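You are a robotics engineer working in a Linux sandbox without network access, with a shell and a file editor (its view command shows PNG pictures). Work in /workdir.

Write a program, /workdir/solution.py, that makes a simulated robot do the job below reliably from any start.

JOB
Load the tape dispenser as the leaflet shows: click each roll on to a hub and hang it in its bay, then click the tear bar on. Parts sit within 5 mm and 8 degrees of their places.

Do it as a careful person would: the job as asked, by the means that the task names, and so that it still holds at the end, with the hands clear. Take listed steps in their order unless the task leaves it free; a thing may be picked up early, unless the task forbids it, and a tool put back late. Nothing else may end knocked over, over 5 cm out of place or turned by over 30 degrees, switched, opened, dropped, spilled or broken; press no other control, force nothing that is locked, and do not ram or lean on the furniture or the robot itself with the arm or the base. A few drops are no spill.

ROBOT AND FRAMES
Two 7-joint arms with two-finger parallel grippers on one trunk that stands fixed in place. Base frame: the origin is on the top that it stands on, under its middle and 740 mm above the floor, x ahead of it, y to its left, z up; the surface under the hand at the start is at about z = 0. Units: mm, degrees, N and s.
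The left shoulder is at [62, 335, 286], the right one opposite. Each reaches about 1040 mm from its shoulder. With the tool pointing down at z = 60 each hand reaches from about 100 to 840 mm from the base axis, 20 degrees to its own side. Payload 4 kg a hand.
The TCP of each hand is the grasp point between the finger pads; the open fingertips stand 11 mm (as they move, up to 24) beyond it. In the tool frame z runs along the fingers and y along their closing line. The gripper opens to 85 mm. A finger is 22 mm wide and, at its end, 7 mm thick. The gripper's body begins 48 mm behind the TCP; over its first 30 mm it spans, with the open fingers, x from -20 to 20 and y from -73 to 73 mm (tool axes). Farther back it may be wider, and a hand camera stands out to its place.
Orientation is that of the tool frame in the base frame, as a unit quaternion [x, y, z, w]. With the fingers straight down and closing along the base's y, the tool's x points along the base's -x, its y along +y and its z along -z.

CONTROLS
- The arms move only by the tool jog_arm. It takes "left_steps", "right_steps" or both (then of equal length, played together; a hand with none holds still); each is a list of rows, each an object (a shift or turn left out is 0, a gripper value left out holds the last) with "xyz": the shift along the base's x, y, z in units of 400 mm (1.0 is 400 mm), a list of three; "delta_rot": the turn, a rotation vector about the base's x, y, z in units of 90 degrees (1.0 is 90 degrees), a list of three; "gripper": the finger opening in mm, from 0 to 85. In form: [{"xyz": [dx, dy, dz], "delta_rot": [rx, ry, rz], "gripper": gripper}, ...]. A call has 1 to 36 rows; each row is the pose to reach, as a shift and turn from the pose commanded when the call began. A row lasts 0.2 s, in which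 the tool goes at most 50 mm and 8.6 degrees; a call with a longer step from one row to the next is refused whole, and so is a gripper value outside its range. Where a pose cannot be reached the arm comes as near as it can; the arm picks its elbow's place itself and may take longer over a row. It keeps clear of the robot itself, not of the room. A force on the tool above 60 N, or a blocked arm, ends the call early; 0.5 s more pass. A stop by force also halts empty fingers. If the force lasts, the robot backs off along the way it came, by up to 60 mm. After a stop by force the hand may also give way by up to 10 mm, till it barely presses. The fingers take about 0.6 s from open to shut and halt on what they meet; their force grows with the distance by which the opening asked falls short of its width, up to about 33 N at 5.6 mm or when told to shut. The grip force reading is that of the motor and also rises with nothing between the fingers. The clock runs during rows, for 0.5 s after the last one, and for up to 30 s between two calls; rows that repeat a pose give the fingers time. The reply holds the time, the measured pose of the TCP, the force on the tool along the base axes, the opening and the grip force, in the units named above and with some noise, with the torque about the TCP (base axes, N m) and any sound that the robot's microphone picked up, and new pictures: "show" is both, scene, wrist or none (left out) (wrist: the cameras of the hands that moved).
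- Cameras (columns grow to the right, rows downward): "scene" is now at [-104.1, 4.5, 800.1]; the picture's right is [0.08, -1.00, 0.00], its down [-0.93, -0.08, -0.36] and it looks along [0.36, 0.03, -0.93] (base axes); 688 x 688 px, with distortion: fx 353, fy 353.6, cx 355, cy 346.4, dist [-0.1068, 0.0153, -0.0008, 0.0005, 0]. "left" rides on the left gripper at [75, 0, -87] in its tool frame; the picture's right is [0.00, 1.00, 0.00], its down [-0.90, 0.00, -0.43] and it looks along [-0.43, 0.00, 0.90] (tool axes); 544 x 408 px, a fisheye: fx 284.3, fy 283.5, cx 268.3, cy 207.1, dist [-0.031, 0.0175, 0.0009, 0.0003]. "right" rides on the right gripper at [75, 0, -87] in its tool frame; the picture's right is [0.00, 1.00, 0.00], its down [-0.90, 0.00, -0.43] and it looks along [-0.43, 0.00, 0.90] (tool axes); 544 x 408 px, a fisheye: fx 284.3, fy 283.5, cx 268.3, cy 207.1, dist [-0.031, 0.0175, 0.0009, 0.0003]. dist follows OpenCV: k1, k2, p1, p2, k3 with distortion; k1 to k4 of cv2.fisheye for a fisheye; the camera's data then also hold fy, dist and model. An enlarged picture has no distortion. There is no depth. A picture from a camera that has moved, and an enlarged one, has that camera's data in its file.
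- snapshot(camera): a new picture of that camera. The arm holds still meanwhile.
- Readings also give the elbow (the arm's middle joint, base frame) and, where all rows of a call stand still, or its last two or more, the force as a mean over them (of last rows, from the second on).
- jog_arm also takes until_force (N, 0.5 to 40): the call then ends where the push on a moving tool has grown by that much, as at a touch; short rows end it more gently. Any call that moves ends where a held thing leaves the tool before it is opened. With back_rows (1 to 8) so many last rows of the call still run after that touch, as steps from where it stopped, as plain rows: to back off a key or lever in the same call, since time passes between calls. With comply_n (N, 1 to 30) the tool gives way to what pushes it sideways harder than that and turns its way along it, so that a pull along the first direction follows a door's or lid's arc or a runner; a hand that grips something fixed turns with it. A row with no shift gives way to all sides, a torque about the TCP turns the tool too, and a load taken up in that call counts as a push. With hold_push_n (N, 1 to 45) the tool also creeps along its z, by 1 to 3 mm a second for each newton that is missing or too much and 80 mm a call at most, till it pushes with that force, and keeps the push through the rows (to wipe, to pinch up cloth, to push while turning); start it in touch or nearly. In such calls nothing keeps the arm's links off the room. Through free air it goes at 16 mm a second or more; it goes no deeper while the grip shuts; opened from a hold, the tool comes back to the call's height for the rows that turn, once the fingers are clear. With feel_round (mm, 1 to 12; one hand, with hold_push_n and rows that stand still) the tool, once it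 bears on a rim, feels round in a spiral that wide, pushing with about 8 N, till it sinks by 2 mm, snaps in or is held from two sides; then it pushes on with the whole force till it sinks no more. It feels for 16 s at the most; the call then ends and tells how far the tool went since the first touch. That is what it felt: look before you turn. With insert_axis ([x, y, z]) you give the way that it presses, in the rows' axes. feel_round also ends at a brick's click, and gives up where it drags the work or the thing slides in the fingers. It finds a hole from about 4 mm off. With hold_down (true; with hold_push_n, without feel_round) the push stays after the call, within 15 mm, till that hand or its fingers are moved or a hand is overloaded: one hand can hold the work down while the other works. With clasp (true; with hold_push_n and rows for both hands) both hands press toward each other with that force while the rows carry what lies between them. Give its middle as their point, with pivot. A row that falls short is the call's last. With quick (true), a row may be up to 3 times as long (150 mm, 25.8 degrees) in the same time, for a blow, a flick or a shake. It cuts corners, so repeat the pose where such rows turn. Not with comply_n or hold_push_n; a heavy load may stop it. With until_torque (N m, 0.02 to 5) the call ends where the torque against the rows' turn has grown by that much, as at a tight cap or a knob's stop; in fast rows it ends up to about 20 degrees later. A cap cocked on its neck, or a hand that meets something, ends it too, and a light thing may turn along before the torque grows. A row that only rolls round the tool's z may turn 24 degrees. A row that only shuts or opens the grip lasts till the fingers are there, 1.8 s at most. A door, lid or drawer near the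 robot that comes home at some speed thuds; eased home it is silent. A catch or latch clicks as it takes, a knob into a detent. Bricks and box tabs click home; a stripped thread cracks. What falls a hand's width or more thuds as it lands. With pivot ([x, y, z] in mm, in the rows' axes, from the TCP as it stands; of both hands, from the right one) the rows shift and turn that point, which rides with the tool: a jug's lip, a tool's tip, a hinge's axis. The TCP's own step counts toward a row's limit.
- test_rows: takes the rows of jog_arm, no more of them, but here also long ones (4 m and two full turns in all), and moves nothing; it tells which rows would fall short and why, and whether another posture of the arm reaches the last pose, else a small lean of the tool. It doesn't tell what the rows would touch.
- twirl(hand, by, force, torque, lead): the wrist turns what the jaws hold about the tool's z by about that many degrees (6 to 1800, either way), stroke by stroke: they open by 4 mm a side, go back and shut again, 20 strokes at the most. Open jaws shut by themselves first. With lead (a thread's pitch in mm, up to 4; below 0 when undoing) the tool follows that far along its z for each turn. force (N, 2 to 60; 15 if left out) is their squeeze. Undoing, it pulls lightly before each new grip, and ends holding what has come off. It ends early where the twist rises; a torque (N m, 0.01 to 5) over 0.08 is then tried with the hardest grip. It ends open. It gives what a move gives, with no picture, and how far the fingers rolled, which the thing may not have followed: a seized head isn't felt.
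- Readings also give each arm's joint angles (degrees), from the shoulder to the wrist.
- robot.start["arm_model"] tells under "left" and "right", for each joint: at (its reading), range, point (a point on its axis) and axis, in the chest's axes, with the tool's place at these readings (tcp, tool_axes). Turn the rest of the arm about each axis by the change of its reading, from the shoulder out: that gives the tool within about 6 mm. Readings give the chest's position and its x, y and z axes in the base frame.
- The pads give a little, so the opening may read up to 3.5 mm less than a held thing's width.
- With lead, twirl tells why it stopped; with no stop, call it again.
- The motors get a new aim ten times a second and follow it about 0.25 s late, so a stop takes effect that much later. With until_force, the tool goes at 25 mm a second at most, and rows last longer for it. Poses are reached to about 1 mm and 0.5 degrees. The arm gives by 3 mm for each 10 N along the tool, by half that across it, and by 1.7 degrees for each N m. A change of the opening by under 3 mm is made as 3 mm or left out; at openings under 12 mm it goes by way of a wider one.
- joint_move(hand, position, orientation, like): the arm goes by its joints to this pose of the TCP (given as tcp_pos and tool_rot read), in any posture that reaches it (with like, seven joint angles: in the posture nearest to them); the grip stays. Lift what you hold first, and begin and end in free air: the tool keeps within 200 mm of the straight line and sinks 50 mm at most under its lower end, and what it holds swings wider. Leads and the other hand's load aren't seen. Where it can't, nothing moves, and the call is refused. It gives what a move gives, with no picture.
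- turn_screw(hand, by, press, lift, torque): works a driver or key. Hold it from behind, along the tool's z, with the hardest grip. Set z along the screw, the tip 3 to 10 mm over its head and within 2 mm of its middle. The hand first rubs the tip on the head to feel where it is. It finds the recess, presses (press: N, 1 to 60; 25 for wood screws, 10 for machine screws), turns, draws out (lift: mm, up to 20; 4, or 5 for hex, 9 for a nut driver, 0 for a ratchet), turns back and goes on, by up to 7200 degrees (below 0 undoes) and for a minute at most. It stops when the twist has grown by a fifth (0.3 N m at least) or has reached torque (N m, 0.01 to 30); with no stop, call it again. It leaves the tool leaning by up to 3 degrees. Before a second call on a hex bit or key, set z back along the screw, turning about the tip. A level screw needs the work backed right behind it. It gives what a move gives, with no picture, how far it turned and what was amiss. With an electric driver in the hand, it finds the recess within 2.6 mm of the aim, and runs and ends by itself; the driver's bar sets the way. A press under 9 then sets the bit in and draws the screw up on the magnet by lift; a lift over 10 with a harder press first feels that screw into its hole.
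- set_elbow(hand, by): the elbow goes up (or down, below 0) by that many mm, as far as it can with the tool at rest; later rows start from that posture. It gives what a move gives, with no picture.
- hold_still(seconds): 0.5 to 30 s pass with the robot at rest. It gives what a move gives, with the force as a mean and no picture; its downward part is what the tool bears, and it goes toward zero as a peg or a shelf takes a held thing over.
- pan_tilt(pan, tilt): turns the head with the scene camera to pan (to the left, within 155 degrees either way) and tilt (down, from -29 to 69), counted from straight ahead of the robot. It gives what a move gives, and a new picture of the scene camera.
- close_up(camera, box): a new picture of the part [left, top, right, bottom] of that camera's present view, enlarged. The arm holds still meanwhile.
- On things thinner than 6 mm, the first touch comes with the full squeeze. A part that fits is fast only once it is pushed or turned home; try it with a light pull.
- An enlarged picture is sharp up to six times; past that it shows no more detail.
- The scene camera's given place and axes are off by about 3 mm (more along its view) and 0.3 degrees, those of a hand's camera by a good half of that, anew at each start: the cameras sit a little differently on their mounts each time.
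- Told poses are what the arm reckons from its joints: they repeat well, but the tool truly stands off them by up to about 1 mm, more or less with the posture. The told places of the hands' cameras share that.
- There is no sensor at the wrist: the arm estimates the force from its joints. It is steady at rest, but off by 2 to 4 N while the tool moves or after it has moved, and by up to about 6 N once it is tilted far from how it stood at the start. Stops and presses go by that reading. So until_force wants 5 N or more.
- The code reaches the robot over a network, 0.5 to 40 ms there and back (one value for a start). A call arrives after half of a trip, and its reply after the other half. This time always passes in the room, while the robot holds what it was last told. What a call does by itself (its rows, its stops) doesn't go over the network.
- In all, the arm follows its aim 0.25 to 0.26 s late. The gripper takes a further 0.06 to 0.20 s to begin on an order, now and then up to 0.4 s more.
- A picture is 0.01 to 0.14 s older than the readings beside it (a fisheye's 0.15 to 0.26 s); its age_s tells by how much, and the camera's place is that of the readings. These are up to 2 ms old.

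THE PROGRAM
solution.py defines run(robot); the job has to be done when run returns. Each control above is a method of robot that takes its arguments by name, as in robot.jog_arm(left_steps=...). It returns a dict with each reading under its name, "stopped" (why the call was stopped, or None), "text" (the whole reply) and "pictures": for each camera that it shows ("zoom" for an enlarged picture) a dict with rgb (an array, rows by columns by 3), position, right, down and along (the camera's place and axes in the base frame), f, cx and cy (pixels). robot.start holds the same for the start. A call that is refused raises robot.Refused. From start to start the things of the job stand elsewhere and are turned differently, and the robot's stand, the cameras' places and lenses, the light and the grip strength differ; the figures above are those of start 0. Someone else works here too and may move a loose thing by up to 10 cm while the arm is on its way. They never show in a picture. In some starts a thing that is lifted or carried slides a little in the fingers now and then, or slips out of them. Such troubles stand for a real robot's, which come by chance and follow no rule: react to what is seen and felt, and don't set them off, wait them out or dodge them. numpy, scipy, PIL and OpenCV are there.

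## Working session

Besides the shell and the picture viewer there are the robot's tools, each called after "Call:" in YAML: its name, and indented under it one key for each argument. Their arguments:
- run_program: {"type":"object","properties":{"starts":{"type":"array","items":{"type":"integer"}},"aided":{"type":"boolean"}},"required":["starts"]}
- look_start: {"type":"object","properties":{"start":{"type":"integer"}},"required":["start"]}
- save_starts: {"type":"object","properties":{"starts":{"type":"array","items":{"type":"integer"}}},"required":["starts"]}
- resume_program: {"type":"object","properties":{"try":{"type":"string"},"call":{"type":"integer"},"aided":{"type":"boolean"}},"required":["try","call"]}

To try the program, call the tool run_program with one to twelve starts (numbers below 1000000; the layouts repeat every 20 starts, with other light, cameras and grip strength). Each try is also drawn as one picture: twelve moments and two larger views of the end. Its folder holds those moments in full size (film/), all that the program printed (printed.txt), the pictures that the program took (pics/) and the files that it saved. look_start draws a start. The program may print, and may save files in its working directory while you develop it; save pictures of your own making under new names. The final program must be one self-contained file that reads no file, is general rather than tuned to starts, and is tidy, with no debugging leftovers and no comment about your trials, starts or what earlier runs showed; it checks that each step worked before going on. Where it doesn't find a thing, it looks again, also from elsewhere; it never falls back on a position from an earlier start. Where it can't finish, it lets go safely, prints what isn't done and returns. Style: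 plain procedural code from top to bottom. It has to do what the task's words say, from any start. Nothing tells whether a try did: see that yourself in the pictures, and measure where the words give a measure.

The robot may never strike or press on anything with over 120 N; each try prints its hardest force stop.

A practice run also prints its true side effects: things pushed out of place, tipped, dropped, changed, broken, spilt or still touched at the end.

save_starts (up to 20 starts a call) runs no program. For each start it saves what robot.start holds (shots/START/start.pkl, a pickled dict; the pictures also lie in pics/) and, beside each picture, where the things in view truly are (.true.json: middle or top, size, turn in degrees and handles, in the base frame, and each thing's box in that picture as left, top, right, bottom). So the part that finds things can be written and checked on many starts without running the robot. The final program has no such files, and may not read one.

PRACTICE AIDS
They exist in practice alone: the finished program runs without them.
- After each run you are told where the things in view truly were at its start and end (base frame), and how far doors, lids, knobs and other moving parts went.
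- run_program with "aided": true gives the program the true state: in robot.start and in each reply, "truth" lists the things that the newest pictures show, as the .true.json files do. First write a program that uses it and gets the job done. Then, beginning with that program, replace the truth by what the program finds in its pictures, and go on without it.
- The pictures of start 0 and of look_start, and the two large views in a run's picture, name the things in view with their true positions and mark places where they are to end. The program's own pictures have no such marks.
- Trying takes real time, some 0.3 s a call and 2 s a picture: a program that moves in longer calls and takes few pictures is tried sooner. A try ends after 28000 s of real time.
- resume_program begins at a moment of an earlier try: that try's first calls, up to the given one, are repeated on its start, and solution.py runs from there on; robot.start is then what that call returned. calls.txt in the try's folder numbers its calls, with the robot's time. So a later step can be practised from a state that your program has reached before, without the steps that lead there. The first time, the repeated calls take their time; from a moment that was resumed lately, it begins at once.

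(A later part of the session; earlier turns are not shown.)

```bash
cd /workdir && cat src/d_survey.py
```

```text
# ---------------------------------------------------------------- finding the things

CELLS = np.stack(np.meshgrid(*[low + CELL * np.arange(size) for low, size in zip(MAP_LOW, MAP_SIZE)], indexing="ij"), -1)

# Redness, blueness and brightness, as logarithms of their ratio to the table's, and how much they vary.
TINTS = {"table": ((0, 0, -0.15), (0.045, 0.04, 0.45)), "hub": ((0.14, 0.055, 0.3), (0.05, 0.05, 0.28)),
         "pink": ((0.43, 0.13, 0), (0.1, 0.07, 0.45)), "yellow": ((0.23, -0.5, -0.1), (0.08, 0.15, 0.45)),
         "green": ((-0.23, -0.19, -0.2), (0.09, 0.08, 0.45)), "blue": ((-0.05, 0.45, -0.55), (0.1, 0.15, 0.45)),
         "black": ((0.13, 0.04, -0.95), (0.06, 0.07, 0.35)), "bar": ((0.58, -0.33, -0.3), (0.12, 0.09, 0.4)),
         "holder": ((0.38, -0.28, -0.15), (0.08, 0.08, 0.3)), "dispenser": ((0.36, -0.12, -1.1), (0.11, 0.15, 0.45))}
OUTLINES = {"holder": (160, 28), "dispenser": (114, 50), "bar": (108, 7)}


def things_of(kind):
    return [thing for thing in state["things"] if thing["kind"] == kind]


def forget(thing):
    state["things"] = [other for other in state["things"] if other is not thing]


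def roll_kind(colour):
    return colour + " loaded" if colour in state["loaded"] else colour


def tints_from_above(cam):
    """The picture's tints at the map's cells; where the picture doesn't reach, they are like nothing."""
    pixels = project(cam, np.dstack([CELLS, np.full(MAP_SIZE, 14.0)]))
    logs = np.log(sample(smooth(cam), pixels) + 8.0)
    tints = np.dstack([logs[..., 0] - logs[..., 1], logs[..., 2] - logs[..., 1], logs.mean(2)])
    tints[~in_picture(cam, pixels)] = 9
    middle = tints[(abs(CELLS[..., 0] - 270) < 220) & (abs(CELLS[..., 1] - 100) < 500)]
    greenish = middle[(middle[:, 0] + 0.3 * middle[:, 1] < -0.02) & (middle[:, 2] > 3.8)]
    return tints - np.median(greenish, 0) if len(greenish) > 300 else tints + 9


def likeness(tints, kind):
    mean, spread = np.array(TINTS[kind.split()[0]], np.float32)
    return np.exp(-((((tints - mean) / spread) ** 2).sum(2) / 4) ** 2)


def stencil(half, yaw=None, hollow=(0, 0)):
    """An averaging filter: a disc or a turned rectangle, with or without a hollow middle."""
    count = int(np.hypot(*half) / CELL) + 1
    x, y = np.meshgrid(*[np.arange(-count, count + 1) * CELL] * 2, indexing="ij")
    if yaw is None:
        inside = (np.hypot(x, y) <= half[0]) & (np.hypot(x, y) >= hollow[0])
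    else:
        c, s = np.cos(np.radians(yaw)), np.sin(np.radians(yaw))
        along, across = abs(c * x + s * y), abs(c * y - s * x)
        inside = (along <= half[0]) & (across <= half[1]) & ((along >= hollow[0]) | (across >= hollow[1]))
    return (inside / inside.sum()).astype(np.float32)


def peaks(scores, least, apart, most):
    """The cells of the highest scores that lie some way apart."""
    scores, found = scores.copy(), []
    while len(found) < most and scores.max() > least:
        cell = np.unravel_index(scores.argmax(), scores.shape)
        found.append(cell)
        cv2.circle(scores, (int(cell[1]), int(cell[0])), int(apart / CELL), 0, -1)
    return found


def long_candidates(kind, alike, ground):
    """Poses at which a long thing's colour fills its outline, with table round it."""
    half, yaws = np.array(OUTLINES[kind]), np.arange(0, 180, 4)
    scores = []
    for yaw in yaws:
        around = stencil(half + 22, yaw, half + 8)
        inside = cv2.filter2D(alike, -1, stencil(half, yaw)) - cv2.filter2D(alike, -1, around)
        scores.append(inside * np.minimum(1, 2 * cv2.filter2D(ground, -1, around)))
    scores = np.array(scores)
    height = BAR_HALF[2] if kind == "bar" else 0
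    return [(np.r_[CELLS[cell], height], about(UP, yaws[scores[:, cell[0], cell[1]].argmax()]))
            for cell in peaks(scores.max(0), 0.2, 60, 3)]


def round_candidates(kind, alike, ground):
    """Places at which a hub's or a roll's colour forms a spot with table round it."""
    radius = 15 if kind == "hub" else 23
    around = stencil((radius + 26, 0), hollow=(radius + 14, 0))
    scores = cv2.filter2D(alike, -1, stencil((radius, 0))) - cv2.filter2D(alike, -1, around)
    scores *= np.minimum(1, 2 * cv2.filter2D(ground, -1, around))
    return [np.r_[CELLS[cell], 14.0] for cell in peaks(scores, 0.25 if kind == "hub" else 0.15, 2 * radius, 9 if kind == "hub" else 3)]


def on_level(cam, points, height):
    """Where the lines of sight through some points cross a height."""
    rays = points - cam["position"]
    return cam["position"] + rays * (height - cam["position"][2]) / np.minimum(rays[..., 2:], -1)


def disc(width):
    return cv2.getStructuringElement(cv2.MORPH_ELLIPSE, (int(width / CELL) | 1,) * 2)


def broad(mask, width):
    """The parts of a mask that are at least so wide."""
    return cv2.morphologyEx(mask.astype(np.uint8), cv2.MORPH_OPEN, disc(width)) > 0


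def covered_by(cam, things):
    """The cells that some things cover in a picture, with the rim of their shadows."""
    cover = np.zeros(MAP_SIZE, np.float32)
    for thing in things:
        paint(cover, on_level(cam, carry(thing["pose"], corners_of(thing["kind"])), 14.0), 1)
    return cv2.dilate(cover, disc(20)) > 0


def hiding(cam, thing=None):
    """What may hide a thing from a camera: the other things and what is held."""
    pairs = [(SHAPES[other["kind"]]["solids"], other["pose"]) for other in state["things"] if other is not thing]
    held = state["held"]
    if held and held["hand"] == cam["name"]:
        pairs.append((SHAPES[held["kind"]]["solids"], chain(cam["tool"], held["in hand"])))
    return pairs


def slack_of(kind):
    """How far a guessed pose may be off, in the thing's own axes."""
    if kind in ("holder", "dispenser"):
        return 4, 4, 1.5, 0.2, 0.2, 2
    return (4, 4, 1.5, 2, 1, 2) if kind == "bar" else (3, 3, 3, 8, 8, 0.01)


def best_fit(cam, kind, guesses, reach, others):
    """Fits a thing from the likeliest of some guessed poses. Gives the best pose and its share of matched edges."""
    shifted = sorted((best_shift(cam, kind, guess, reach, others) for guess in guesses), key=lambda row: -row[1])
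    fits = []
    for pose, _ in shifted[:6]:
        for _ in range(1 if len(guesses) == 1 else 2):
            pose, share = fit_pose([cam], kind, pose, slack_of(kind), others, axes=pose[1])
        fits.append((pose, share))
    return max(fits, key=lambda fit: fit[1])


def rest_height(kind, turn):
    return -turn.apply(corners_of(kind))[:, 2].min()


def resting_poses(cam, kind, place, supports=(0,)):
    """The ways in which a hub or a roll may rest where it was seen."""
    tilts = (28, 60, 100, 142) if kind == "hub" else (22, 55, 90, 125, 158) if "loaded" in kind else (25, 55, 90)
    turns = [LEVEL] + [about(about(UP, yaw).apply(ACROSS), tilt) for tilt in tilts for yaw in range(0, 360, 30)]
    return [(on_level(cam, place, support + rest_height(kind, turn)), turn) for support in supports for turn in turns]


def hole_seats(kind):
    """The poses of a hub, or of a roll on a hub, in the holder's holes."""
    height = HOLDER_TOP + HUB_HALF + (0 if kind == "hub" else ROLL_SEAT if "loaded" in kind else ROLL_SEAT + 2)
    return [(carry(holder["pose"], [x, 0, height]), LEVEL) for holder in things_of("holder") for x in HOLES]


def final_seats(kind):
    """The poses in the dispenser that the bar or a loaded roll is to end in."""
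    if kind == "bar":
        seats = [(np.array([0, PIN_Y, RAIL_TOP + BAR_HALF[2]]), about(UP, yaw)) for yaw in (0, 180)]
    elif "loaded" in kind:
        seats = [(np.array([BAYS[list(ROLLS).index(kind.split()[0])] + ROLL_SEAT, SLOT_Y, AXLE_Z]), about(ACROSS, 90))]
    else:
        seats = []
    return [chain(dispenser["pose"], seat) for dispenser in things_of("dispenser") for seat in seats]


def sits_in(thing, seats, gap=4.0, angle=6.0):
    """Whether a thing has one of some poses, but for a turn about its axle."""
    place, turn = thing["pose"]
    ways = np.eye(3)[[0, 2] if thing["kind"] == "bar" else [2]]
    return any(np.linalg.norm(place - seat[0]) < gap and
               all(angle_between(turn.apply(way), seat[1].apply(way)) < angle for way in ways) for seat in seats)


def grounded(cam, kind, pose):
    """A pose seen from afar, slid along the line of sight on to whatever must carry it."""
    for seat in final_seats(kind) + (hole_seats(kind) if kind not in OUTLINES else []):
        if sits_in(dict(kind=kind, pose=(on_level(cam, pose[0], seat[0][2]), pose[1])), [seat], 6, 12):
            return seat
    height = rest_height(kind, pose[1])
    for carrier, top in (("holder", HOLDER_TOP), ("dispenser", RAIL_TOP)):
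        place = on_level(cam, pose[0], height + top)
        for thing in things_of(carrier):
            if (abs(carry(inverse(thing["pose"]), place)[:2]) < np.array(OUTLINES[carrier]) - 5).all():
                return place, pose[1]
    return on_level(cam, pose[0], height), pose[1]


def confirm(cam, kind, candidate):
    """Looks closely at a candidate, and keeps it if the thing's edges are there."""
    if kind in OUTLINES:
        near = close_up(cam["name"], candidate[0], OUTLINES[kind][0] + 40)
        flips = {"dispenser": [LEVEL, about(UP, 180)], "bar": [LEVEL, about([1, 0, 0], 90)]}.get(kind, [LEVEL])
        tries = [[(candidate[0], about(UP, yaw) * candidate[1] * flip) for flip in flips for yaw in (-2, 0, 2)]]
    else:
        near = close_up(cam["name"], candidate, 45)
        poses = resting_poses(near, kind, candidate)
        seats = [seat for seat in final_seats(kind) if np.linalg.norm(on_level(near, seat[0], 14.0) - candidate) < 25]
        tries = [poses[:1] + seats, poses]
    pose, share = None, 0.0
    for guesses in tries:
        if share < 0.8:
            fit = best_fit(near, kind, guesses, 20 if kind in OUTLINES else 10, hiding(near))
            pose, share = fit if fit[1] > share else (pose, share)
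    mark("confirm", near, kind, pose or guesses[0], share)  #D
    if share > 0.55:
        state["things"].append(dict(kind=kind, pose=grounded(near, kind, pose)))


def still_sought(kind):
    """How many things of a kind are neither found nor held."""
    total = len(ROLLS) - len(state["loaded"]) if kind == "hub" else 1
    under_rolls = [roll for colour in ROLLS for roll in things_of(colour) if sits_in(roll, hole_seats(colour))]
    held = bool(state["held"]) and state["held"]["kind"] == kind
    return total - len(things_of(kind)) - held - (len(under_rolls) if kind == "hub" else 0)


def all_kinds():
    return ["dispenser", "holder", "bar", *map(roll_kind, ROLLS), "hub"]


def scan(cam):
    """Adds what a picture shows to the known things and to the bare parts of the table."""
    tints = tints_from_above(cam)
    table = likeness(tints, "table") > 0.3
    for kind in all_kinds():
        if still_sought(kind) <= 0:
            continue
        ground = table | covered_by(cam, things_of("holder") + things_of("dispenser"))
        alike = likeness(tints, kind)
        if kind in OUTLINES:
            candidates = long_candidates(kind, alike, ground.astype(np.float32))
        else:
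            candidates = round_candidates(kind, alike * ~broad(~ground, 80), ground.astype(np.float32))
            known = [on_level(cam, thing["pose"][0], 14.0) for thing in state["things"] if thing["kind"] not in OUTLINES]
            candidates = [place for place in candidates if all(np.linalg.norm(place - other) > 24 for other in known)]
        if kind in state["placed"]:
            candidates = [seat if kind == "bar" else on_level(cam, seat[0], 14.0) for seat in final_seats(kind)[:1]
                          if in_picture(cam, project(cam, seat[0]))] + candidates
        for candidate in candidates:
            if still_sought(kind) > 0:
                confirm(cam, kind, candidate)
    state["bare"] |= broad(table, 8) | covered_by(cam, state["things"])
    map_clutter()


def map_clutter():
    """Guesses the height of all that is neither table nor a known thing: small things are low,
    large ones higher, and the large ones at the back are leaflets that lean away."""
    large = broad(~state["bare"], 100)
    slope = np.cumsum(large & (CELLS[..., 0] > 440), 0) * CELL * 1.75
    heights = np.maximum(broad(~state["bare"], 10) * 25.0, large * np.clip(slope + 10, 45, 275))
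    heights[CELLS[..., 0] > 730] = 900
    state["clutter"] = heights.astype(np.float32)


def survey(needed):
    """Looks the whole table over afresh, and from more places for as long as a needed kind is missing."""
    for hand in HANDS:
        park(hand)
    command("hold_still", seconds=0.5)
    state["things"], state["bare"] = [], np.zeros(MAP_SIZE, bool)
    scan(snapshot("scene"))
    scan(snapshot("left"))
    free = [hand for hand in HANDS if not state["held"] or state["held"]["hand"] != hand]
    for x, y, yaw in ((280, 450, 180), (280, 0, 180), (300, 250, 0), (300, -200, 0), (250, 600, 90), (250, -300, 270)):
        if all(things_of(kind) or still_sought(kind) <= 0 for kind in needed):
            return
        poses = [(np.array([x, y, 220.0]), about(UP, yaw + more) * DOWN) for more in (0, -30, 30)]
        try:
            hand, _ = come_above(poses, {hand: 0 for hand in free}, (85,), 30)
        except Setback:
            continue
        command("hold_still", seconds=0.5)
        scan(snapshot(hand))
```

```bash
cd /workdir && cat src/e_steps.py src/z_debug.py build.py dv3.py
```

```text
# ---------------------------------------------------------------- measuring, taking and setting down

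HOVER = 60.0


def locate(cam, thing, reach):
    """Measures a thing that lies within reach of where it is thought to be. Gives whether it is there."""
    kind, old, others = thing["kind"], thing["pose"], hiding(cam, thing)
    pose, share = best_fit(cam, kind, [old], reach, others)
    if share < 0.7 and kind not in OUTLINES:
        fit = best_fit(cam, kind, resting_poses(cam, kind, old[0], (0, 14)), reach, others)
        pose, share = fit if fit[1] > share else (pose, share)
    mark("locate", cam, kind, pose, share)  #D
    if share > 0.55:
        if kind not in OUTLINES:
            way = axle(pose) * (-1 if kind in ROLLS and axle(pose) @ axle(old) < 0 else 1)
            pose = pose[0], swing(axle(old), way) * old[1]
        thing["pose"] = pose
    return share > 0.55


def measure(hand, thing, half, reach, at=None):
    """Measures a thing in a hand's close-up of it, or of some place on it."""
    cam = close_up(hand, thing["pose"][0] if at is None else at, half)
    if not locate(cam, thing, reach):
        raise Setback(f"the {thing['kind']} is not where it was")


def size_of(kind):
    """The half width of a picture that shows a part whole."""
    return {"hub": 32, "bar": 120}.get(kind, 38)


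def check_hold():
    """Measures how the held thing sits in the fingers."""
    held = state["held"]
    kind, hand = held["kind"], held["hand"]
    cam = close_up(hand, chain(tool_pose(hand), held["in hand"])[0], size_of(kind))
    tool, fits = cam["tool"], []
    for slide, tip in [(0, 0)] + [(slide, tip) for slide in (0, 5) for tip in (0, -10, 10, -22, 22)]:
        place, turn = held["in hand"]
        pose = chain(tool, (place + UP * slide, about(ACROSS, tip) * turn))
        pose, _ = best_shift(cam, kind, pose, 6 if fits else 3, across=tool[0] - cam["position"])
        for _ in range(2):
            pose, share = fit_pose([cam], kind, pose, (2, 1, 2, 1.5, 5, 1.5), axes=tool[1])
        fits.append((pose, share))
        if share > 0.78:
            break
    pose, share = max(fits, key=lambda fit: fit[1])
    mark("held", cam, kind, pose, share)  #D
    note("   in hand", held["in hand"][0], "->", chain(inverse(tool), pose)[0], (chain(inverse(tool), pose)[1] * held["in hand"][1].inv()).as_rotvec(degrees=True))  #D
    if share < 0.5:
        raise Setback(f"the {kind} doesn't sit in the fingers as it should")
    held["in hand"] = chain(inverse(tool), pose)


def grasp_pose(yaw, pitch, width, low):
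    """A tool pose in a part's frame, with the pads' lowest corner at the height low."""
    if abs(pitch) > 90:
        return chain((np.zeros(3), about(ACROSS, 180)), grasp_pose(yaw, pitch - np.sign(pitch) * 180, width, low))
    heading = about(UP, yaw)
    turn = heading * about(ACROSS, pitch) * DOWN
    side, slant = (1 if pitch > 0 else -1), np.radians(abs(pitch))
    corner = heading.apply([side * (11 * np.cos(slant) - 6 * np.sin(slant)), 0, low])
    return corner - turn.apply([-side * 11, 0, fingertip(width)]), turn


def grip_of(kind):
    """How a part is gripped: its width, the pads' lowest height on it, and the tool's headings and pitches."""
    if kind == "bar":
        return 2 * BAR_HALF[1], -3.0, (0, 180), (0, -15, 15, -30, 30, -45, 45)
    if kind == "hub":
        return 29.2, -6.5, YAWS, (0, -15, 15, -30, 30, -45, 45, -55, 55)
    if kind in ROLLS:
        return 2 * ROLLS[kind], -6.0, YAWS, (0, -15, 15, -30, 30, -45, 45, -55, 55)
    return 2 * ROLLS[kind.split()[0]], -6.5, YAWS, (-40, -45, -50, -60, 60, -75, 75, -90, 90, -105, 105, -120, 120)


def hub_in_holder():
    return next((hub for hub in things_of("hub") if sits_in(hub, hole_seats("hub"), 5, 10)), None)


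def destination(kind):
    """Where a part goes next: the thing that takes it, the poses that it may have there, and their costs."""
    if kind == "bar":
        return things_of("dispenser")[0], final_seats(kind), [0, 0]
    if "loaded" in kind:
        seats = [chain(final_seats(kind)[0], (np.zeros(3), about(UP, spin))) for spin in range(0, 360, 5)]
        return things_of("dispenser")[0], seats, [0] * len(seats)
    if kind in ROLLS:
        hub = hub_in_holder()
        return hub, [(hub["pose"][0] + UP * (ROLL_SEAT + 2), about(UP, yaw)) for yaw in YAWS], [0] * len(YAWS)
    seats, costs = [], []
    for place, _ in hole_seats("hub"):
        room = min(np.linalg.norm(carry(thing["pose"], corners_of(thing["kind"]))[:, :2] - place[:2], axis=1).min()
                   for thing in state["things"] if thing["kind"] != "holder")
        seats += [(place, about(UP, yaw)) for yaw in YAWS]
        costs += [abs(place[1] - 50) / 25 + max(0, 70 - room) / 3 if room > 32 else np.inf] * len(YAWS)
    return things_of("holder")[0], seats, costs


def part_of(target):
    """The things that the fingers are meant to come close to at a target."""
    return [thing for thing in state["things"] if (thing is target and thing["kind"] != "holder") or
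            (target["kind"] == "dispenser" and sits_in(thing, final_seats(thing["kind"])))]


def onward_costs(kind, grasps, width):
    """For each hand, what it costs to bring a part to its destination in each of some grasps."""
    target, seats, costs = destination(kind)
    map_obstacles(part_of(target))
    onward = {hand: np.full(len(grasps), np.inf) for hand in HANDS}
    for i, grasp in enumerate(grasps):
        poses = [chain(seat, grasp) for seat in seats]
        for cost, hand, _, _ in rank_poses(poses, {hand: costs for hand in HANDS}, (width, width + 12), HOVER, 48):
            onward[hand][i] = min(onward[hand][i], cost)
    return onward


def take(thing):
    """Takes a part in the grasp that serves best here and at its destination, and lifts it."""
    kind = thing["kind"]
    width, low, yaws, pitches = grip_of(kind)
    openings = (width, width + 14)
    grasps = [grasp_pose(yaw, pitch, width, low) for pitch in pitches for yaw in yaws]
    onward = onward_costs(kind, grasps[::len(yaws)], width)
    note("onward", {h: onward[h].round(1).tolist() for h in HANDS})  #D
    costs = {hand: np.repeat(onward[hand], len(yaws)) for hand in HANDS}
    for _ in range(3):
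        planned = thing["pose"]
        hand, index = come_above([chain(planned, grasp) for grasp in grasps], costs, openings, HOVER, [thing])
        set_fingers(hand, openings[1])
        measure(hand, thing, size_of(kind) + 18, 14)
        for holder in things_of("holder"):
            if (abs(carry(inverse(holder["pose"]), thing["pose"][0])[:2]) < (200, 70)).all() and thing["pose"][0][2] < 24:
                locate(close_up(hand, thing["pose"][0], 110), holder, 12)
        map_obstacles([thing])
        pose = chain(thing["pose"], grasps[index])
        if angle_between(axle(planned), axle(thing["pose"])) < 8 and np.isfinite(tightness([pose], openings)[0]):
            break
    else:
        raise Setback(f"there is no room to take the {kind}")
    settle(hand, raised(pose, 26), within=1.0)
    measure(hand, thing, size_of(kind), 2)
    pose = chain(thing["pose"], grasps[index])
    if jog(hand, pose, pace=4, until_force=8)["stopped"] and jog(hand, pose, pace=2, until_force=8)["stopped"]:
        raise Setback(f"the fingers met something at the {kind}")
    settle(hand, pose, within=0.7)
    set_fingers(hand, 0)
    if not width - 5 < opening_of(hand) < width + 2:
        set_fingers(hand, openings[1])
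        raise Setback(f"the fingers missed the {kind}")
    forget(thing)
    state["held"] = {"kind": kind, "hand": hand, "width": width, "in hand": chain(inverse(tool_pose(hand)), thing["pose"])}
    jog(hand, raised(tool_pose(hand), 12), pace=4)
    jog(hand, raised(tool_pose(hand), HOVER - 12), rest=2)
    check_hold()


def lower(hand, pose, start):
    """Lowers the tool from start mm above a pose till it bears. Gives how far above the pose that was."""
    settle(hand, raised(pose, start))
    for _ in range(3):
        before = tool_pose(hand)[0][2]
        if not jog(hand, raised(pose, -5), pace=1.2, until_force=6)["stopped"]:
            return -5.0
        height = tool_pose(hand)[0][2]
        if height - pose[0][2] < 1.5 or before - height < 1:
            break
    note("   bears at", tool_pose(hand)[0] - pose[0])  #D
    return height - pose[0][2]


def let_go():
    """Opens the fingers a little and draws them up. Gives the part as it was left."""
    held, state["held"] = state["held"], None
    hand = held["hand"]
    thing = dict(kind=held["kind"], pose=chain(tool_pose(hand), held["in hand"]))
    state["things"].append(thing)
    set_fingers(hand, held["width"] + (7 if held["kind"] == "bar" else 11))
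    jog(hand, raised(tool_pose(hand), HOVER - 10), pace=10, rest=2)
    return thing


def put():
    """Brings the held part to its destination, lowers it into its seat and lets go."""
    held = state["held"]
    kind, hand, width = held["kind"], held["hand"], held["width"]
    target, seats, costs = destination(kind)
    entry = {"hub": 11, "bar": 13}.get(kind, 22 if kind in ROLLS else 37)
    rise = max(HOVER, entry + 45)

    def tool_goal(seat):
        return chain(seat, inverse(held["in hand"]))

    _, index = come_above([tool_goal(seat) for seat in seats], {hand: costs}, (width, width + 12), rise, part_of(target))
    for _ in range(3):
        seat = destination(kind)[1][index]
        place, turn = raised(tool_goal(seat), rise)
        back = turn.apply([0, 0, 0] if kind == "bar" else [-1, 0, 0]) * [1, 1, 0]
        jog(hand, (place + back * max(0, 20 + 1.3 * np.degrees(np.arcsin(turn.apply([1, 0, 0])[2]))), turn), rest=3)
        measure(hand, target, {"hub": 42, "holder": 90}.get(target["kind"], 140 if kind == "bar" else 100), 14, seat[0])
        if kind in ROLLS and hub_in_holder() is not target:
            raise Setback("the hub doesn't stand in the holder")
        seat = destination(kind)[1][index]
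        jog(hand, raised(tool_goal(seat), entry + 12), rest=2)
        check_hold()
        if -3 < lower(hand, tool_goal(seat), entry) < 2.5:
            break
        jog(hand, raised(tool_goal(seat), entry + 12), pace=5)
    else:
        raise Setback(f"the {kind} won't go into its seat")
    thing = let_go()
    measure(hand, thing, size_of(kind) + 8, 4)
    note("   off seat", thing["pose"][0] - seat[0], angle_between(axle(thing["pose"]), axle(seat)))  #D
    if not sits_in(thing, [seat]):
        raise Setback(f"the {kind} doesn't sit in its seat")
    if kind in ROLLS:
        forget(target)
    elif kind != "hub":
        state["placed"].add(kind)


def lay_down():
    """Lays the held part on a free spot of the table, as upright as the grasp allows."""
    held = state["held"]
    kind, hand = held["kind"], held["hand"]
    map_obstacles()
    spots = CELLS[170:320:10, 300:600:10].reshape(-1, 2)
    room = clearance(np.c_[spots, np.zeros(len(spots))][:, None] + UP * 70 * 0 + np.zeros((1, 1, 3)))[:, 0]
    raise Setback("todo")


def press(thing):
    """Presses the bar or a roll home with the fingertips. Gives whether it snapped."""
    if thing["kind"] == "bar":
        opening, top, yaws, near = 0, BAR_HALF[2], (0, 180), part_of(things_of("dispenser")[0])
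    else:
        opening, top, yaws, near = 35, ROLL_HALF, YAWS, [thing]

    def tool_goal(yaw):
        heading = thing["pose"][1].as_euler("ZYX", degrees=True)[0]
        return thing["pose"][0] + UP * (top + fingertip(opening)), about(UP, heading + yaw) * DOWN

    costs = {hand: 2 * (tool_pose(hand)[0][2] > 300) for hand in HANDS}
    hand, index = come_above([tool_goal(yaw) for yaw in yaws], costs, (opening,), 45, near)
    set_fingers(hand, opening)
    before = thing["pose"][0]
    measure(hand, thing, size_of(thing["kind"]), 8)
    if np.linalg.norm(thing["pose"][0] - before) > 10 or angle_between(abs(axle(thing["pose"])), UP) > 6:
        raise Setback(f"the {thing['kind']} doesn't lie ready to be pressed")
    pose, state["snapped"] = tool_goal(yaws[index]), False
    if -4 < lower(hand, pose, 6) < 4:
        for force in (18, 26, 35, 45):
            if not state["snapped"]:
                command("jog_arm", **{hand + "_steps": [{"xyz": [0, 0, 0]}] * 6}, hold_push_n=force)
    jog(hand, raised(tool_pose(hand), 25), pace=8)
    jog(hand, raised(pose, 45), rest=2)
    return hand, state["snapped"]


# ---------------------------------------------------------------- the job

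def in_place(kind):
    return any(sits_in(thing, final_seats(kind)) for thing in things_of(kind))


def undone():
    """What is not yet in its place, in the leaflet's order."""
    left = [colour for colour in ROLLS if not in_place(roll_kind(colour))]
    return left + ([] if in_place("bar") and state["bar clicked"] else ["bar"])


def needed_kinds():
    """The kinds of thing that the next steps need."""
    left = [colour for colour in ROLLS if colour + " loaded" not in state["placed"]]
    kinds = ["dispenser", *state["placed"]] + [roll_kind(colour) for colour in left[:1]]
    return kinds + (["bar"] if not left else [] if left[0] in state["loaded"] else ["holder", "hub"])


def the(kind):
    if not things_of(kind):
        raise Setback(f"the {kind} is not to be seen")
    return things_of(kind)[0]


def next_step(part):
    """Does the next step for a roll or for the bar."""
    the("dispenser")
    if state["held"]:
        put()
    elif part == "bar":
        if in_place("bar"):
            _, state["bar clicked"] = press(the("bar"))
            if not state["bar clicked"]:
                raise Setback("the bar didn't click")
        else:
            take(the("bar"))
    elif part in state["loaded"]:
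        take(the(roll_kind(part)))
    elif the("holder") and sits_in(the(part), hole_seats(part)):
        roll = the(part)
        hand, snapped = press(roll)
        if not snapped:
            raise Setback(f"the {part} roll didn't click")
        state["loaded"].add(part)
        roll["kind"] = roll_kind(part)
        measure(hand, roll, 42, 5)
    elif hub_in_holder():
        take(the(part))
    else:
        the("hub")
        holder = inverse(the("holder")["pose"])
        take(min(things_of("hub"), key=lambda hub: np.linalg.norm(np.maximum(abs(carry(holder, hub["pose"][0])[:2]) - OUTLINES["holder"], 0))))


def back_off():
    """Draws both hands up, clear of the things on the table."""
    for hand in HANDS:
        height = tool_pose(hand)[0][2]
        if height < 100:
            jog(hand, raised(tool_pose(hand), 115 - height), pace=10)


def run(robot):
    state.update({"robot": robot, "reading": robot.start, "held": None, "things": [], "loaded": set(), "placed": set(),
                  "snapped": False, "bar clicked": False, "camera place": {hand: CAMERA_PLACE for hand in HANDS},
                  "bare": np.zeros(MAP_SIZE, bool)})
    map_clutter()
    for hand in HANDS:
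        calibrate_camera(hand)
    for _ in range(6):
        try:
            back_off()
            survey(needed_kinds())
            note("SURVEY", *[f"\n   {t['kind']} {pose_text(t['pose'])}" for t in state["things"]])  #D
            if not undone():
                print("The dispenser is loaded.")
                return
            while undone():
                note("STEP", undone()[0], "held", state["held"] and state["held"]["kind"])  #D
                next_step(undone()[0])
        except Setback as setback:
            print(f"Looking again, as {setback}.")
            note("SETBACK", state["reading"]["time_s"], setback)  #D
    print("Not done:", ", ".join(undone()))
import pickle
np.set_printoptions(precision=2, suppress=True, linewidth=200)
def note(*a):
    with open('log.txt', 'a') as f:
        print(*[round(x, 2) if isinstance(x, float) else x for x in a], file=f)
def trace(control, arguments):
    r = state['reading']
    hs = [h for h in HANDS if h + '_steps' in arguments or arguments.get('hand') == h] or list(HANDS)
    extra = [l for l in r['text'].split('\n') if not l.startswith(('left_', 'right_', 'chest', 'head', 'time_s')) and 'joints allow' not in l]
    for h in hs:
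        e = (tool_pose(h)[1] * Rot.from_quat([0, 1, 0, 0]).inv()).as_euler('ZYX', degrees=True)
        note('   ', r['time_s'], control[:5], h[0], r[h + '_tcp_pos'], np.round(e, 1).tolist(), 'F', r[h + '_contact_force'], 'g', r[h + '_grip_width'],
             *(['j', [round(a) for a in r[h + '_joint angles']], 'like', [round(a) for a in arguments['like']]] if 'like' in arguments else []),
             {k: v for k, v in arguments.items() if k in ('until_force', 'hold_push_n')} or '', r['stopped'] or '', ' | '.join(extra))
def keep(cam):
    state['kept'] = state.get('kept', 0) + 1
    cam['id'] = state['kept']
    with open(f"c{state['kept']:03d}.pkl", 'wb') as f:
        pickle.dump({k: (cv2.imencode('.png', v)[1] if k == 'rgb' else v) for k, v in cam.items() if k not in ('smooth',)}, f)
    return cam
def pose_text(pose):
    a = axle(pose)
    return f"{np.round(pose[0], 1)} tilt {angle_between(a, UP):.1f} toward {np.degrees(np.arctan2(a[1], a[0])):.0f} yaw {pose[1].as_euler('ZYX', degrees=True)[0]:.1f}"
def mark(tag, cam, kind, pose, share, others=()):
    note('SEE', cam.get('id'), tag, kind, pose_text(pose), 'share', float(share))
    with open('marks.pkl', 'ab') as f:
        pickle.dump((cam.get('id'), tag, kind, pose, share, [(len(s), p) for s, p in others]), f)
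import sys,glob,re
mode=sys.argv[1];out=sys.argv[2] if len(sys.argv)>2 else 'solution.py'
extra=sys.argv[3:]
parts=sorted(glob.glob('/workdir/src/[a-y]_*.py'))
s=''.join(open(p).read() for p in parts)
if mode=='final':
    s=''.join(l for l in s.splitlines(True) if not l.rstrip().endswith('#D'))
    s=s.replace(' as refusal:',':')
    s=s.rstrip('\n')+'\n'
else:
    s+='\n'+open('/workdir/src/z_debug.py').read()+''.join('\n'+open(e).read() for e in extra)
open(out,'w').write(s)
import pickle,glob,sys,json,os,subprocess
import numpy as np,cv2
from PIL import Image
subprocess.run('python3 /workdir/build.py dev /tmp/sol_dev.py',shell=True)
exec(open('/tmp/sol_dev.py').read())
def note(*a): 
    if state.get('verbose'): print(*[round(x,2) if isinstance(x,float) else x for x in a])
def mark(tag,cam,kind,pose,share,others=()): note('SEE',tag,kind,pose_text(pose),share)
def keep(c): return c
def rundir(r):
    g=sorted(glob.glob(f'/workdir/runs/{r}*'));return g[0]
def ld(r,i):
    c=pickle.load(open(f'{rundir(r)}/c{i:03d}.pkl','rb'));c['rgb']=cv2.imdecode(c['rgb'],1);return c
def marks(r):
    f=open(f'{rundir(r)}/marks.pkl','rb');o=[]
    while True:
        try:o.append(pickle.load(f))
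        except EOFError:return o
def overlay(c,kind,pose,s=1,im=None,col=(255,0,0),others=()):
    if im is None: im=cv2.resize(c['rgb'],None,fx=s,fy=s,interpolation=cv2.INTER_CUBIC)
    P,q,n,sg=visible_edges(c,kind,pose,others)
    for a in (q+.5)*s-.5: cv2.circle(im,tuple(np.round(a*16).astype(int)),14,col,-1,cv2.LINE_AA,4)
    return im
def sheet(ims,cols,out='/workdir/v/m.png',scale=1):
    h=max(i.shape[0] for i in ims);w=max(i.shape[1] for i in ims);M=np.zeros((h*((len(ims)+cols-1)//cols),w*cols,3),np.uint8)
    for k,i in enumerate(ims): M[k//cols*h:k//cols*h+i.shape[0],k%cols*w:k%cols*w+i.shape[1]]=i
    if scale!=1: M=cv2.resize(M,None,fx=scale,fy=scale,interpolation=cv2.INTER_AREA)
    Image.fromarray(M).save(out)
def show(r,ids,cols=3,scale=1,over=True):
    ms=marks(r) if os.path.exists(rundir(r)+'/marks.pkl') else [];ims=[]
    for i in ids:
        c=ld(r,i);im=c['rgb'].copy();t=str(i)
        for k,m in enumerate([m for m in ms if m[0]==i]):
            if over: overlay(c,m[2],m[3],im=im,col=[(255,0,0),(0,0,255),(255,0,255)][k%3])
            t+=f' {m[1]} {m[4]:.2f}'
        cv2.putText(im,t,(4,16),0,.55,(255,255,0),2);ims.append(im)
    sheet(ims,cols,scale=scale)
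if __name__=='__main__':
    ids=[]
    for a in sys.argv[4:]:
        if a=='raw':continue
        ids+=list(range(int(a.split('-')[0]),int(a.split('-')[-1])+1))
    show(sys.argv[1],ids,int(sys.argv[2]),float(sys.argv[3]),'raw' not in sys.argv)
```

```bash
cd /workdir && grep -E "SETBACK|SURVEY|SEE|STEP|^   [a-z]" runs/014_start4/log.txt | cut -c1-170 | head -150; ls runs/014_start4 | head -20
```

```text
SEE 4 confirm dispenser [318.5   5.9   2.2] tilt 0.3 toward 154 yaw -95.6 share 0.79
SEE 5 confirm holder [217.1  14.3   1.9] tilt 0.1 toward 157 yaw 89.9 share 1.0
SEE 6 confirm bar [ 310.9 -238.7    5.8] tilt 1.2 toward 107 yaw 0.1 share 1.0
SEE 7 confirm pink [ 314.  -179.8   11.3] tilt 0.5 toward 163 yaw -0.0 share 0.95
SEE 8 confirm yellow [321.8 198.9  10.9] tilt 0.3 toward 173 yaw 0.0 share 0.97
SEE 9 confirm green [426.6  20.5  10.9] tilt 0.5 toward 158 yaw 0.0 share 0.95
SEE 10 confirm blue [101.3  10.8  17.8] tilt 2.6 toward 38 yaw 0.6 share 0.61
SEE 11 confirm black [291.3 334.3  10.5] tilt 0.2 toward -167 yaw -0.0 share 0.86
SEE 12 confirm hub [ 416.6 -144.9   20.1] tilt 0.5 toward 161 yaw -0.0 share 0.7
SEE 13 confirm hub [111.7 163.9  18.9] tilt 0.4 toward 170 yaw 0.0 share 0.77
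SEE 14 confirm hub [408.  253.5  19.3] tilt 0.4 toward 167 yaw -0.0 share 0.77
SEE 15 confirm hub [250.9 226.1  19. ] tilt 0.4 toward 162 yaw 0.0 share 0.71
SEE 16 confirm hub [151.7 240.8  18.7] tilt 0.5 toward -165 yaw -0.0 share 0.65
SURVEY 
   dispenser [319.4   5.9   0.5] tilt 0.3 toward 154 yaw -95.6 
   holder [217.9  14.3   0.1] tilt 0.1 toward 157 yaw 89.9 
   bar [ 310.5 -238.5    6.5] tilt 1.2 toward 107 yaw 0.1 
   pink [ 314.9 -180.2    9.7] tilt 0.5 toward 163 yaw -0.0 
   yellow [322.5 199.2   9.6] tilt 0.3 toward 173 yaw 0.0 
   green [427.3  20.5   9.7] tilt 0.5 toward 158 yaw 0.0 
   blue [103.2  10.9  10.6] tilt 2.6 toward 38 yaw 0.6 
   black [291.7 334.6   9.6] tilt 0.2 toward -167 yaw -0.0 
   hub [ 417.6 -145.2   18.5] tilt 0.5 toward 161 yaw -0.0 
   hub [111.8 163.9  18.5] tilt 0.4 toward 170 yaw 0.0 
   hub [408.5 253.8  18.5] tilt 0.4 toward 167 yaw -0.0 
   hub [251.1 226.3  18.5] tilt 0.4 toward 162 yaw 0.0 
   hub [151.8 240.8  18.5] tilt 0.5 toward -165 yaw -0.0
STEP pink held None
SEE 18 locate hub [247.5 231.8  18.4] tilt 0.2 toward 49 yaw -0.0 share 0.83
SEE 19 locate hub [247.9 232.   18.3] tilt 0.2 toward 3 yaw -0.0 share 0.79
SEE 20 held hub [247.9 231.7  78.1] tilt 0.4 toward 54 yaw -0.1 share 0.83
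   in hand [ 0.03  0.33 17.66] -> [-0.16  0.02 17.55] [ 0.26 -0.02  0.  ]
STEP pink held hub
SEE 21 locate holder [215.2  19.8   0.2] tilt 0.1 toward 175 yaw 90.0 share 1.0
SEE 22 held hub [214.8  87.9  50.1] tilt 0.1 toward 6 yaw 15.0 share 0.82
   in hand [-0.16  0.02 17.55] -> [-0.06  0.04 17.37] [-0.01  0.03  0.  ]
   bears at [ 0.24 -0.3  -0.09]
SEE 23 locate hub [215.2  87.3  26.3] tilt 0.1 toward 48 yaw 15.1 share 0.86
   off seat [ 0.02 -0.48 -0.47] 0.14
STEP pink held None
SEE 24 locate pink [ 312.8 -174.     8.9] tilt 4.0 toward 151 yaw 0.1 share 0.93
SEE 25 locate pink [ 312.1 -173.6    9.8] tilt 0.3 toward 15 yaw -0.0 share 0.99
SEE 26 held pink [ 311.8 -174.    69.7] tilt 0.3 toward -8 yaw -0.1 share 0.95
   in hand [-1.11  0.57 18.06] -> [-1.09  0.03 18.05] [-0.13 -0.02 -0.03]
STEP pink held pink
SEE 27 locate hub [215.1  87.4  26.7] tilt 0.2 toward 24 yaw 15.1 share 0.94
SEE 28 held pink [214.6  87.4  63.9] tilt 0.1 toward 84 yaw 29.9 share 0.95
   in hand [-1.09  0.03 18.05] -> [-1.1   0.   18.08] [-0.01 -0.   -0.  ]
   bears at [ 0.51 -0.24 -0.59]
SEE 29 locate pink [215.2  87.   29.2] tilt 0.3 toward 18 yaw 29.9 share 1.0
   off seat [ 0.08 -0.37 -0.49] 0.27
STEP pink held None
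SEE 30 locate pink [215.1  87.3  29.2] tilt 0.2 toward 36 yaw 29.9 share 1.0
   bears at [ 0.39  0.32 -0.53]
SEE 31 locate pink loaded [215.3  88.2  27.8] tilt 0.2 toward 50 yaw 29.9 share 0.96
STEP pink held None
SEE 32 locate pink loaded [215.1  88.4  28.1] tilt 0.2 toward -70 yaw 29.9 share 0.96
SEE 33 locate pink loaded [215.4  88.1  28.1] tilt 0.1 toward -28 yaw 29.9 share 0.98
SEE 34 held pink loaded [215.5  88.2  87.8] tilt 0.1 toward 67 yaw 30.2 share 0.96
   in hand [ 4.2   0.05 20.38] -> [ 3.87 -0.01 20.86] [ 0.05 -0.11 -0.05]
STEP pink held pink loaded
SEE 35 locate dispenser [315.5  11.6  -0. ] tilt 0.3 toward 150 yaw -95.5 share 0.66
SEE 36 held pink loaded [338.   93.8  94.2] tilt 89.8 toward -96 yaw 174.7 share 0.92
   in hand [ 3.87 -0.01 20.86] -> [ 4.05 -0.04 20.67] [ 0.03  0.14 -0.03]
   bears at [ 0.11 -0.23 -0.1 ]
SEE 37 locate pink loaded [338.3  92.5  45. ] tilt 90.1 toward -96 yaw 174.3 share 0.84
   off seat [ 0.53 -0.41  0.38] 0.28
STEP yellow held None
SEE 38 locate hub [148.5 246.1  18.4] tilt 0.0 toward 68 yaw -0.0 share 0.78
SEE 39 locate hub [148.8 246.4  18.5] tilt 0.1 toward 68 yaw -0.0 share 0.83
SEE 40 held hub [148.1 245.7  79. ] tilt 0.3 toward 26 yaw 0.0 share 0.85
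   in hand [ 0.63 -0.37 19.73] -> [ 0.57  0.   19.72] [-0.08 -0.08  0.02]
STEP yellow held hub
SEE 41 locate holder [215.1  20.    0. ] tilt 0.1 toward 170 yaw 90.0 share 1.0
SEE 42 held hub [215.2  87.3  49.2] tilt 0.2 toward 26 yaw -60.1 share 0.83
   in hand [ 0.57  0.   19.72] -> [ 0.58  0.02 19.69] [-0.02 -0.04  0.  ]
   bears at [ 0.33 -0.17 -0.1 ]
SEE 43 locate hub [215.1  87.9  26.4] tilt 0.1 toward 61 yaw -60.0 share 0.77
   off seat [-0.01 -0.17 -0.14] 0.12
STEP yellow held None
SEE 44 locate yellow [331.2 184.4   9.6] tilt 0.3 toward 173 yaw 0.0 share 0.0
SETBACK 198.2 the yellow is not where it was
SEE 46 confirm dispenser [318.4   5.9   2.3] tilt 0.3 toward 152 yaw -95.6 share 0.75
SEE 47 confirm holder [217.2  14.3   1.9] tilt 0.1 toward 159 yaw 89.8 share 0.89
SEE 48 confirm bar [ 310.9 -238.7    5.8] tilt 1.2 toward 107 yaw 0.1 share 1.0
SEE 49 confirm pink loaded [341.   87.   47.1] tilt 90.1 toward -96 yaw 15.2 share 0.71
SEE 50 confirm yellow [407.9 169.5  11.2] tilt 0.4 toward 170 yaw 0.0 share 0.95
SEE 51 confirm green [426.7  20.5  10.9] tilt 0.4 toward 163 yaw 0.0 share 0.94
SEE 52 confirm blue [101.3  10.9  17.8] tilt 2.5 toward 36 yaw 0.6 share 0.61
SEE 53 confirm black [291.3 334.2  10.5] tilt 0.3 toward 179 yaw 0.0 share 0.88
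SEE 54 confirm hub [ 416.7 -144.9   20. ] tilt 0.7 toward 154 yaw 0.0 share 0.69
SEE 55 confirm hub [111.7 163.8  19.1] tilt 0.4 toward 172 yaw 0.0 share 0.78
SEE 56 confirm hub [407.6 253.3  19.9] tilt 0.4 toward 157 yaw 0.0 share 0.77
SEE 57 confirm hub [221.1  82.5  19.7] tilt 1.9 toward 172 yaw 0.0 share 0.67
SURVEY 
   dispenser [319.4   5.9   0.5] tilt 0.3 toward 152 yaw -95.6 
   holder [217.9  14.3   0.1] tilt 0.1 toward 159 yaw 89.8 
   bar [ 310.5 -238.5    6.5] tilt 1.2 toward 107 yaw 0.1 
   pink loaded [341.8  87.2  45.2] tilt 89.9 toward -96 yaw -27.5 
   yellow [408.9 169.8   9.7] tilt 0.4 toward 170 yaw 0.0 
   green [427.5  20.6   9.7] tilt 0.4 toward 163 yaw 0.0 
   blue [103.2  10.9  10.5] tilt 2.5 toward 36 yaw 0.6 
   black [291.7 334.6   9.6] tilt 0.3 toward 179 yaw 0.0 
   hub [ 417.7 -145.2   18.5] tilt 0.7 toward 154 yaw 0.0 
   hub [111.8 163.9  18.5] tilt 0.4 toward 172 yaw 0.0 
   hub [408.5 253.8  18.5] tilt 0.4 toward 157 yaw 0.0 
   hub [218.   82.3  26.6] tilt 0.0 toward 0 yaw 0.0
STEP yellow held None
SEE 59 locate yellow [404.8 175.8  10.2] tilt 0.3 toward 16 yaw -0.0 share 0.98
SEE 60 locate yellow [405.1 176.1   9.9] tilt 0.3 toward 15 yaw -0.0 share 1.0
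SEE 61 held yellow [405.2 175.5  70.7] tilt 0.2 toward -11 yaw -0.0 share 0.95
   in hand [-0.6  -0.2  15.36] -> [-0.41  0.   15.31] [-0.02 -0.24  0.  ]
STEP yellow held yellow
SEE 62 locate hub [215.   87.4  26.4] tilt 0.1 toward 54 yaw 0.0 share 0.87
SETBACK 250.4 the hub doesn't stand in the holder
SEE 64 confirm dispenser [318.4   5.9   2.3] tilt 0.3 toward 153 yaw -95.6 share 0.75
SEE 65 confirm holder [217.2  14.3   1.9] tilt 0.1 toward 156 yaw 89.8 share 0.89
SEE 66 confirm bar [ 310.9 -238.7    5.8] tilt 1.3 toward 107 yaw 0.1 share 1.0
SEE 67 confirm pink loaded [341.   87.   47.1] tilt 90.1 toward -96 yaw 13.0 share 0.71
SEE 68 confirm green [426.8  20.6  10.8] tilt 0.4 toward 169 yaw 0.0 share 0.94
SEE 69 confirm blue [101.3  10.8  17.8] tilt 2.6 toward 39 yaw 0.6 share 0.62
SEE 70 confirm black [291.6 334.5  10.3] tilt 0.2 toward 165 yaw 0.0 share 0.9
SEE 71 confirm hub [ 416.6 -144.9   20.1] tilt 0.6 toward 153 yaw 0.0 share 0.7
SEE 72 confirm hub [111.7 163.9  18.9] tilt 0.4 toward 174 yaw -0.0 share 0.76
SEE 73 confirm hub [408.  253.5  19.3] tilt 0.4 toward 159 yaw 0.0 share 0.79
SEE 74 confirm hub [221.   82.5  19.8] tilt 1.7 toward 170 yaw 0.0 share 0.66
SURVEY 
   dispenser [319.4   5.9   0.5] tilt 0.3 toward 153 yaw -95.6 
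   holder [217.9  14.3   0.1] tilt 0.1 toward 156 yaw 89.8 
   bar [ 310.5 -238.5    6.5] tilt 1.3 toward 107 yaw 0.1 
   pink loaded [341.8  87.2  45.2] tilt 89.9 toward -96 yaw -26.9 
   green [427.5  20.6   9.7] tilt 0.4 toward 169 yaw 0.0 
   blue [103.2  10.9  10.6] tilt 2.6 toward 39 yaw 0.6 
   black [291.9 334.8   9.6] tilt 0.2 toward 165 yaw 0.0 
   hub [ 417.7 -145.2   18.5] tilt 0.6 toward 153 yaw 0.0 
   hub [111.8 163.9  18.5] tilt 0.4 toward 174 yaw -0.0 
   hub [408.5 253.8  18.5] tilt 0.4 toward 159 yaw 0.0 
   hub [218.   82.3  26.6] tilt 0.0 toward 0 yaw 0.0
STEP yellow held yellow
SEE 76 locate hub [214.7  87.5  26.4] tilt 0.2 toward 31 yaw 0.0 share 0.87
SETBACK 279.3 the hub doesn't stand in the holder
SEE 78 confirm dispenser [318.4   5.9   2.3] tilt 0.3 toward 153 yaw -95.6 share 0.75
SEE 79 confirm holder [217.2  14.3   1.9] tilt 0.1 toward 162 yaw 89.9 share 0.89
SEE 80 confirm bar [ 310.9 -238.7    5.8] tilt 1.2 toward 107 yaw 0.1 share 1.0
SEE 81 confirm pink loaded [341.   87.   47.1] tilt 90.1 toward -96 yaw 11.4 share 0.71
SEE 82 confirm green [426.8  20.6  10.7] tilt 0.4 toward 162 yaw 0.0 share 0.92
SEE 83 confirm blue [101.3  10.8  17.8] tilt 2.7 toward 36 yaw 0.5 share 0.63
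SEE 84 confirm black [291.3 334.3  10.4] tilt 0.2 toward -167 yaw -0.0 share 0.9
SEE 85 confirm hub [ 416.5 -144.8   20.2] tilt 0.6 toward 157 yaw 0.0 share 0.7
SEE 86 confirm hub [111.6 163.8  19.1] tilt 0.4 toward 174 yaw -0.0 share 0.78
c001.pkl
c002.pkl
c003.pkl
c004.pkl
c005.pkl
c006.pkl
c007.pkl
c008.pkl
c009.pkl
c010.pkl
c011.pkl
c012.pkl
c013.pkl
c014.pkl
c015.pkl
c016.pkl
c017.pkl
c018.pkl
c019.pkl
c020.pkl
```

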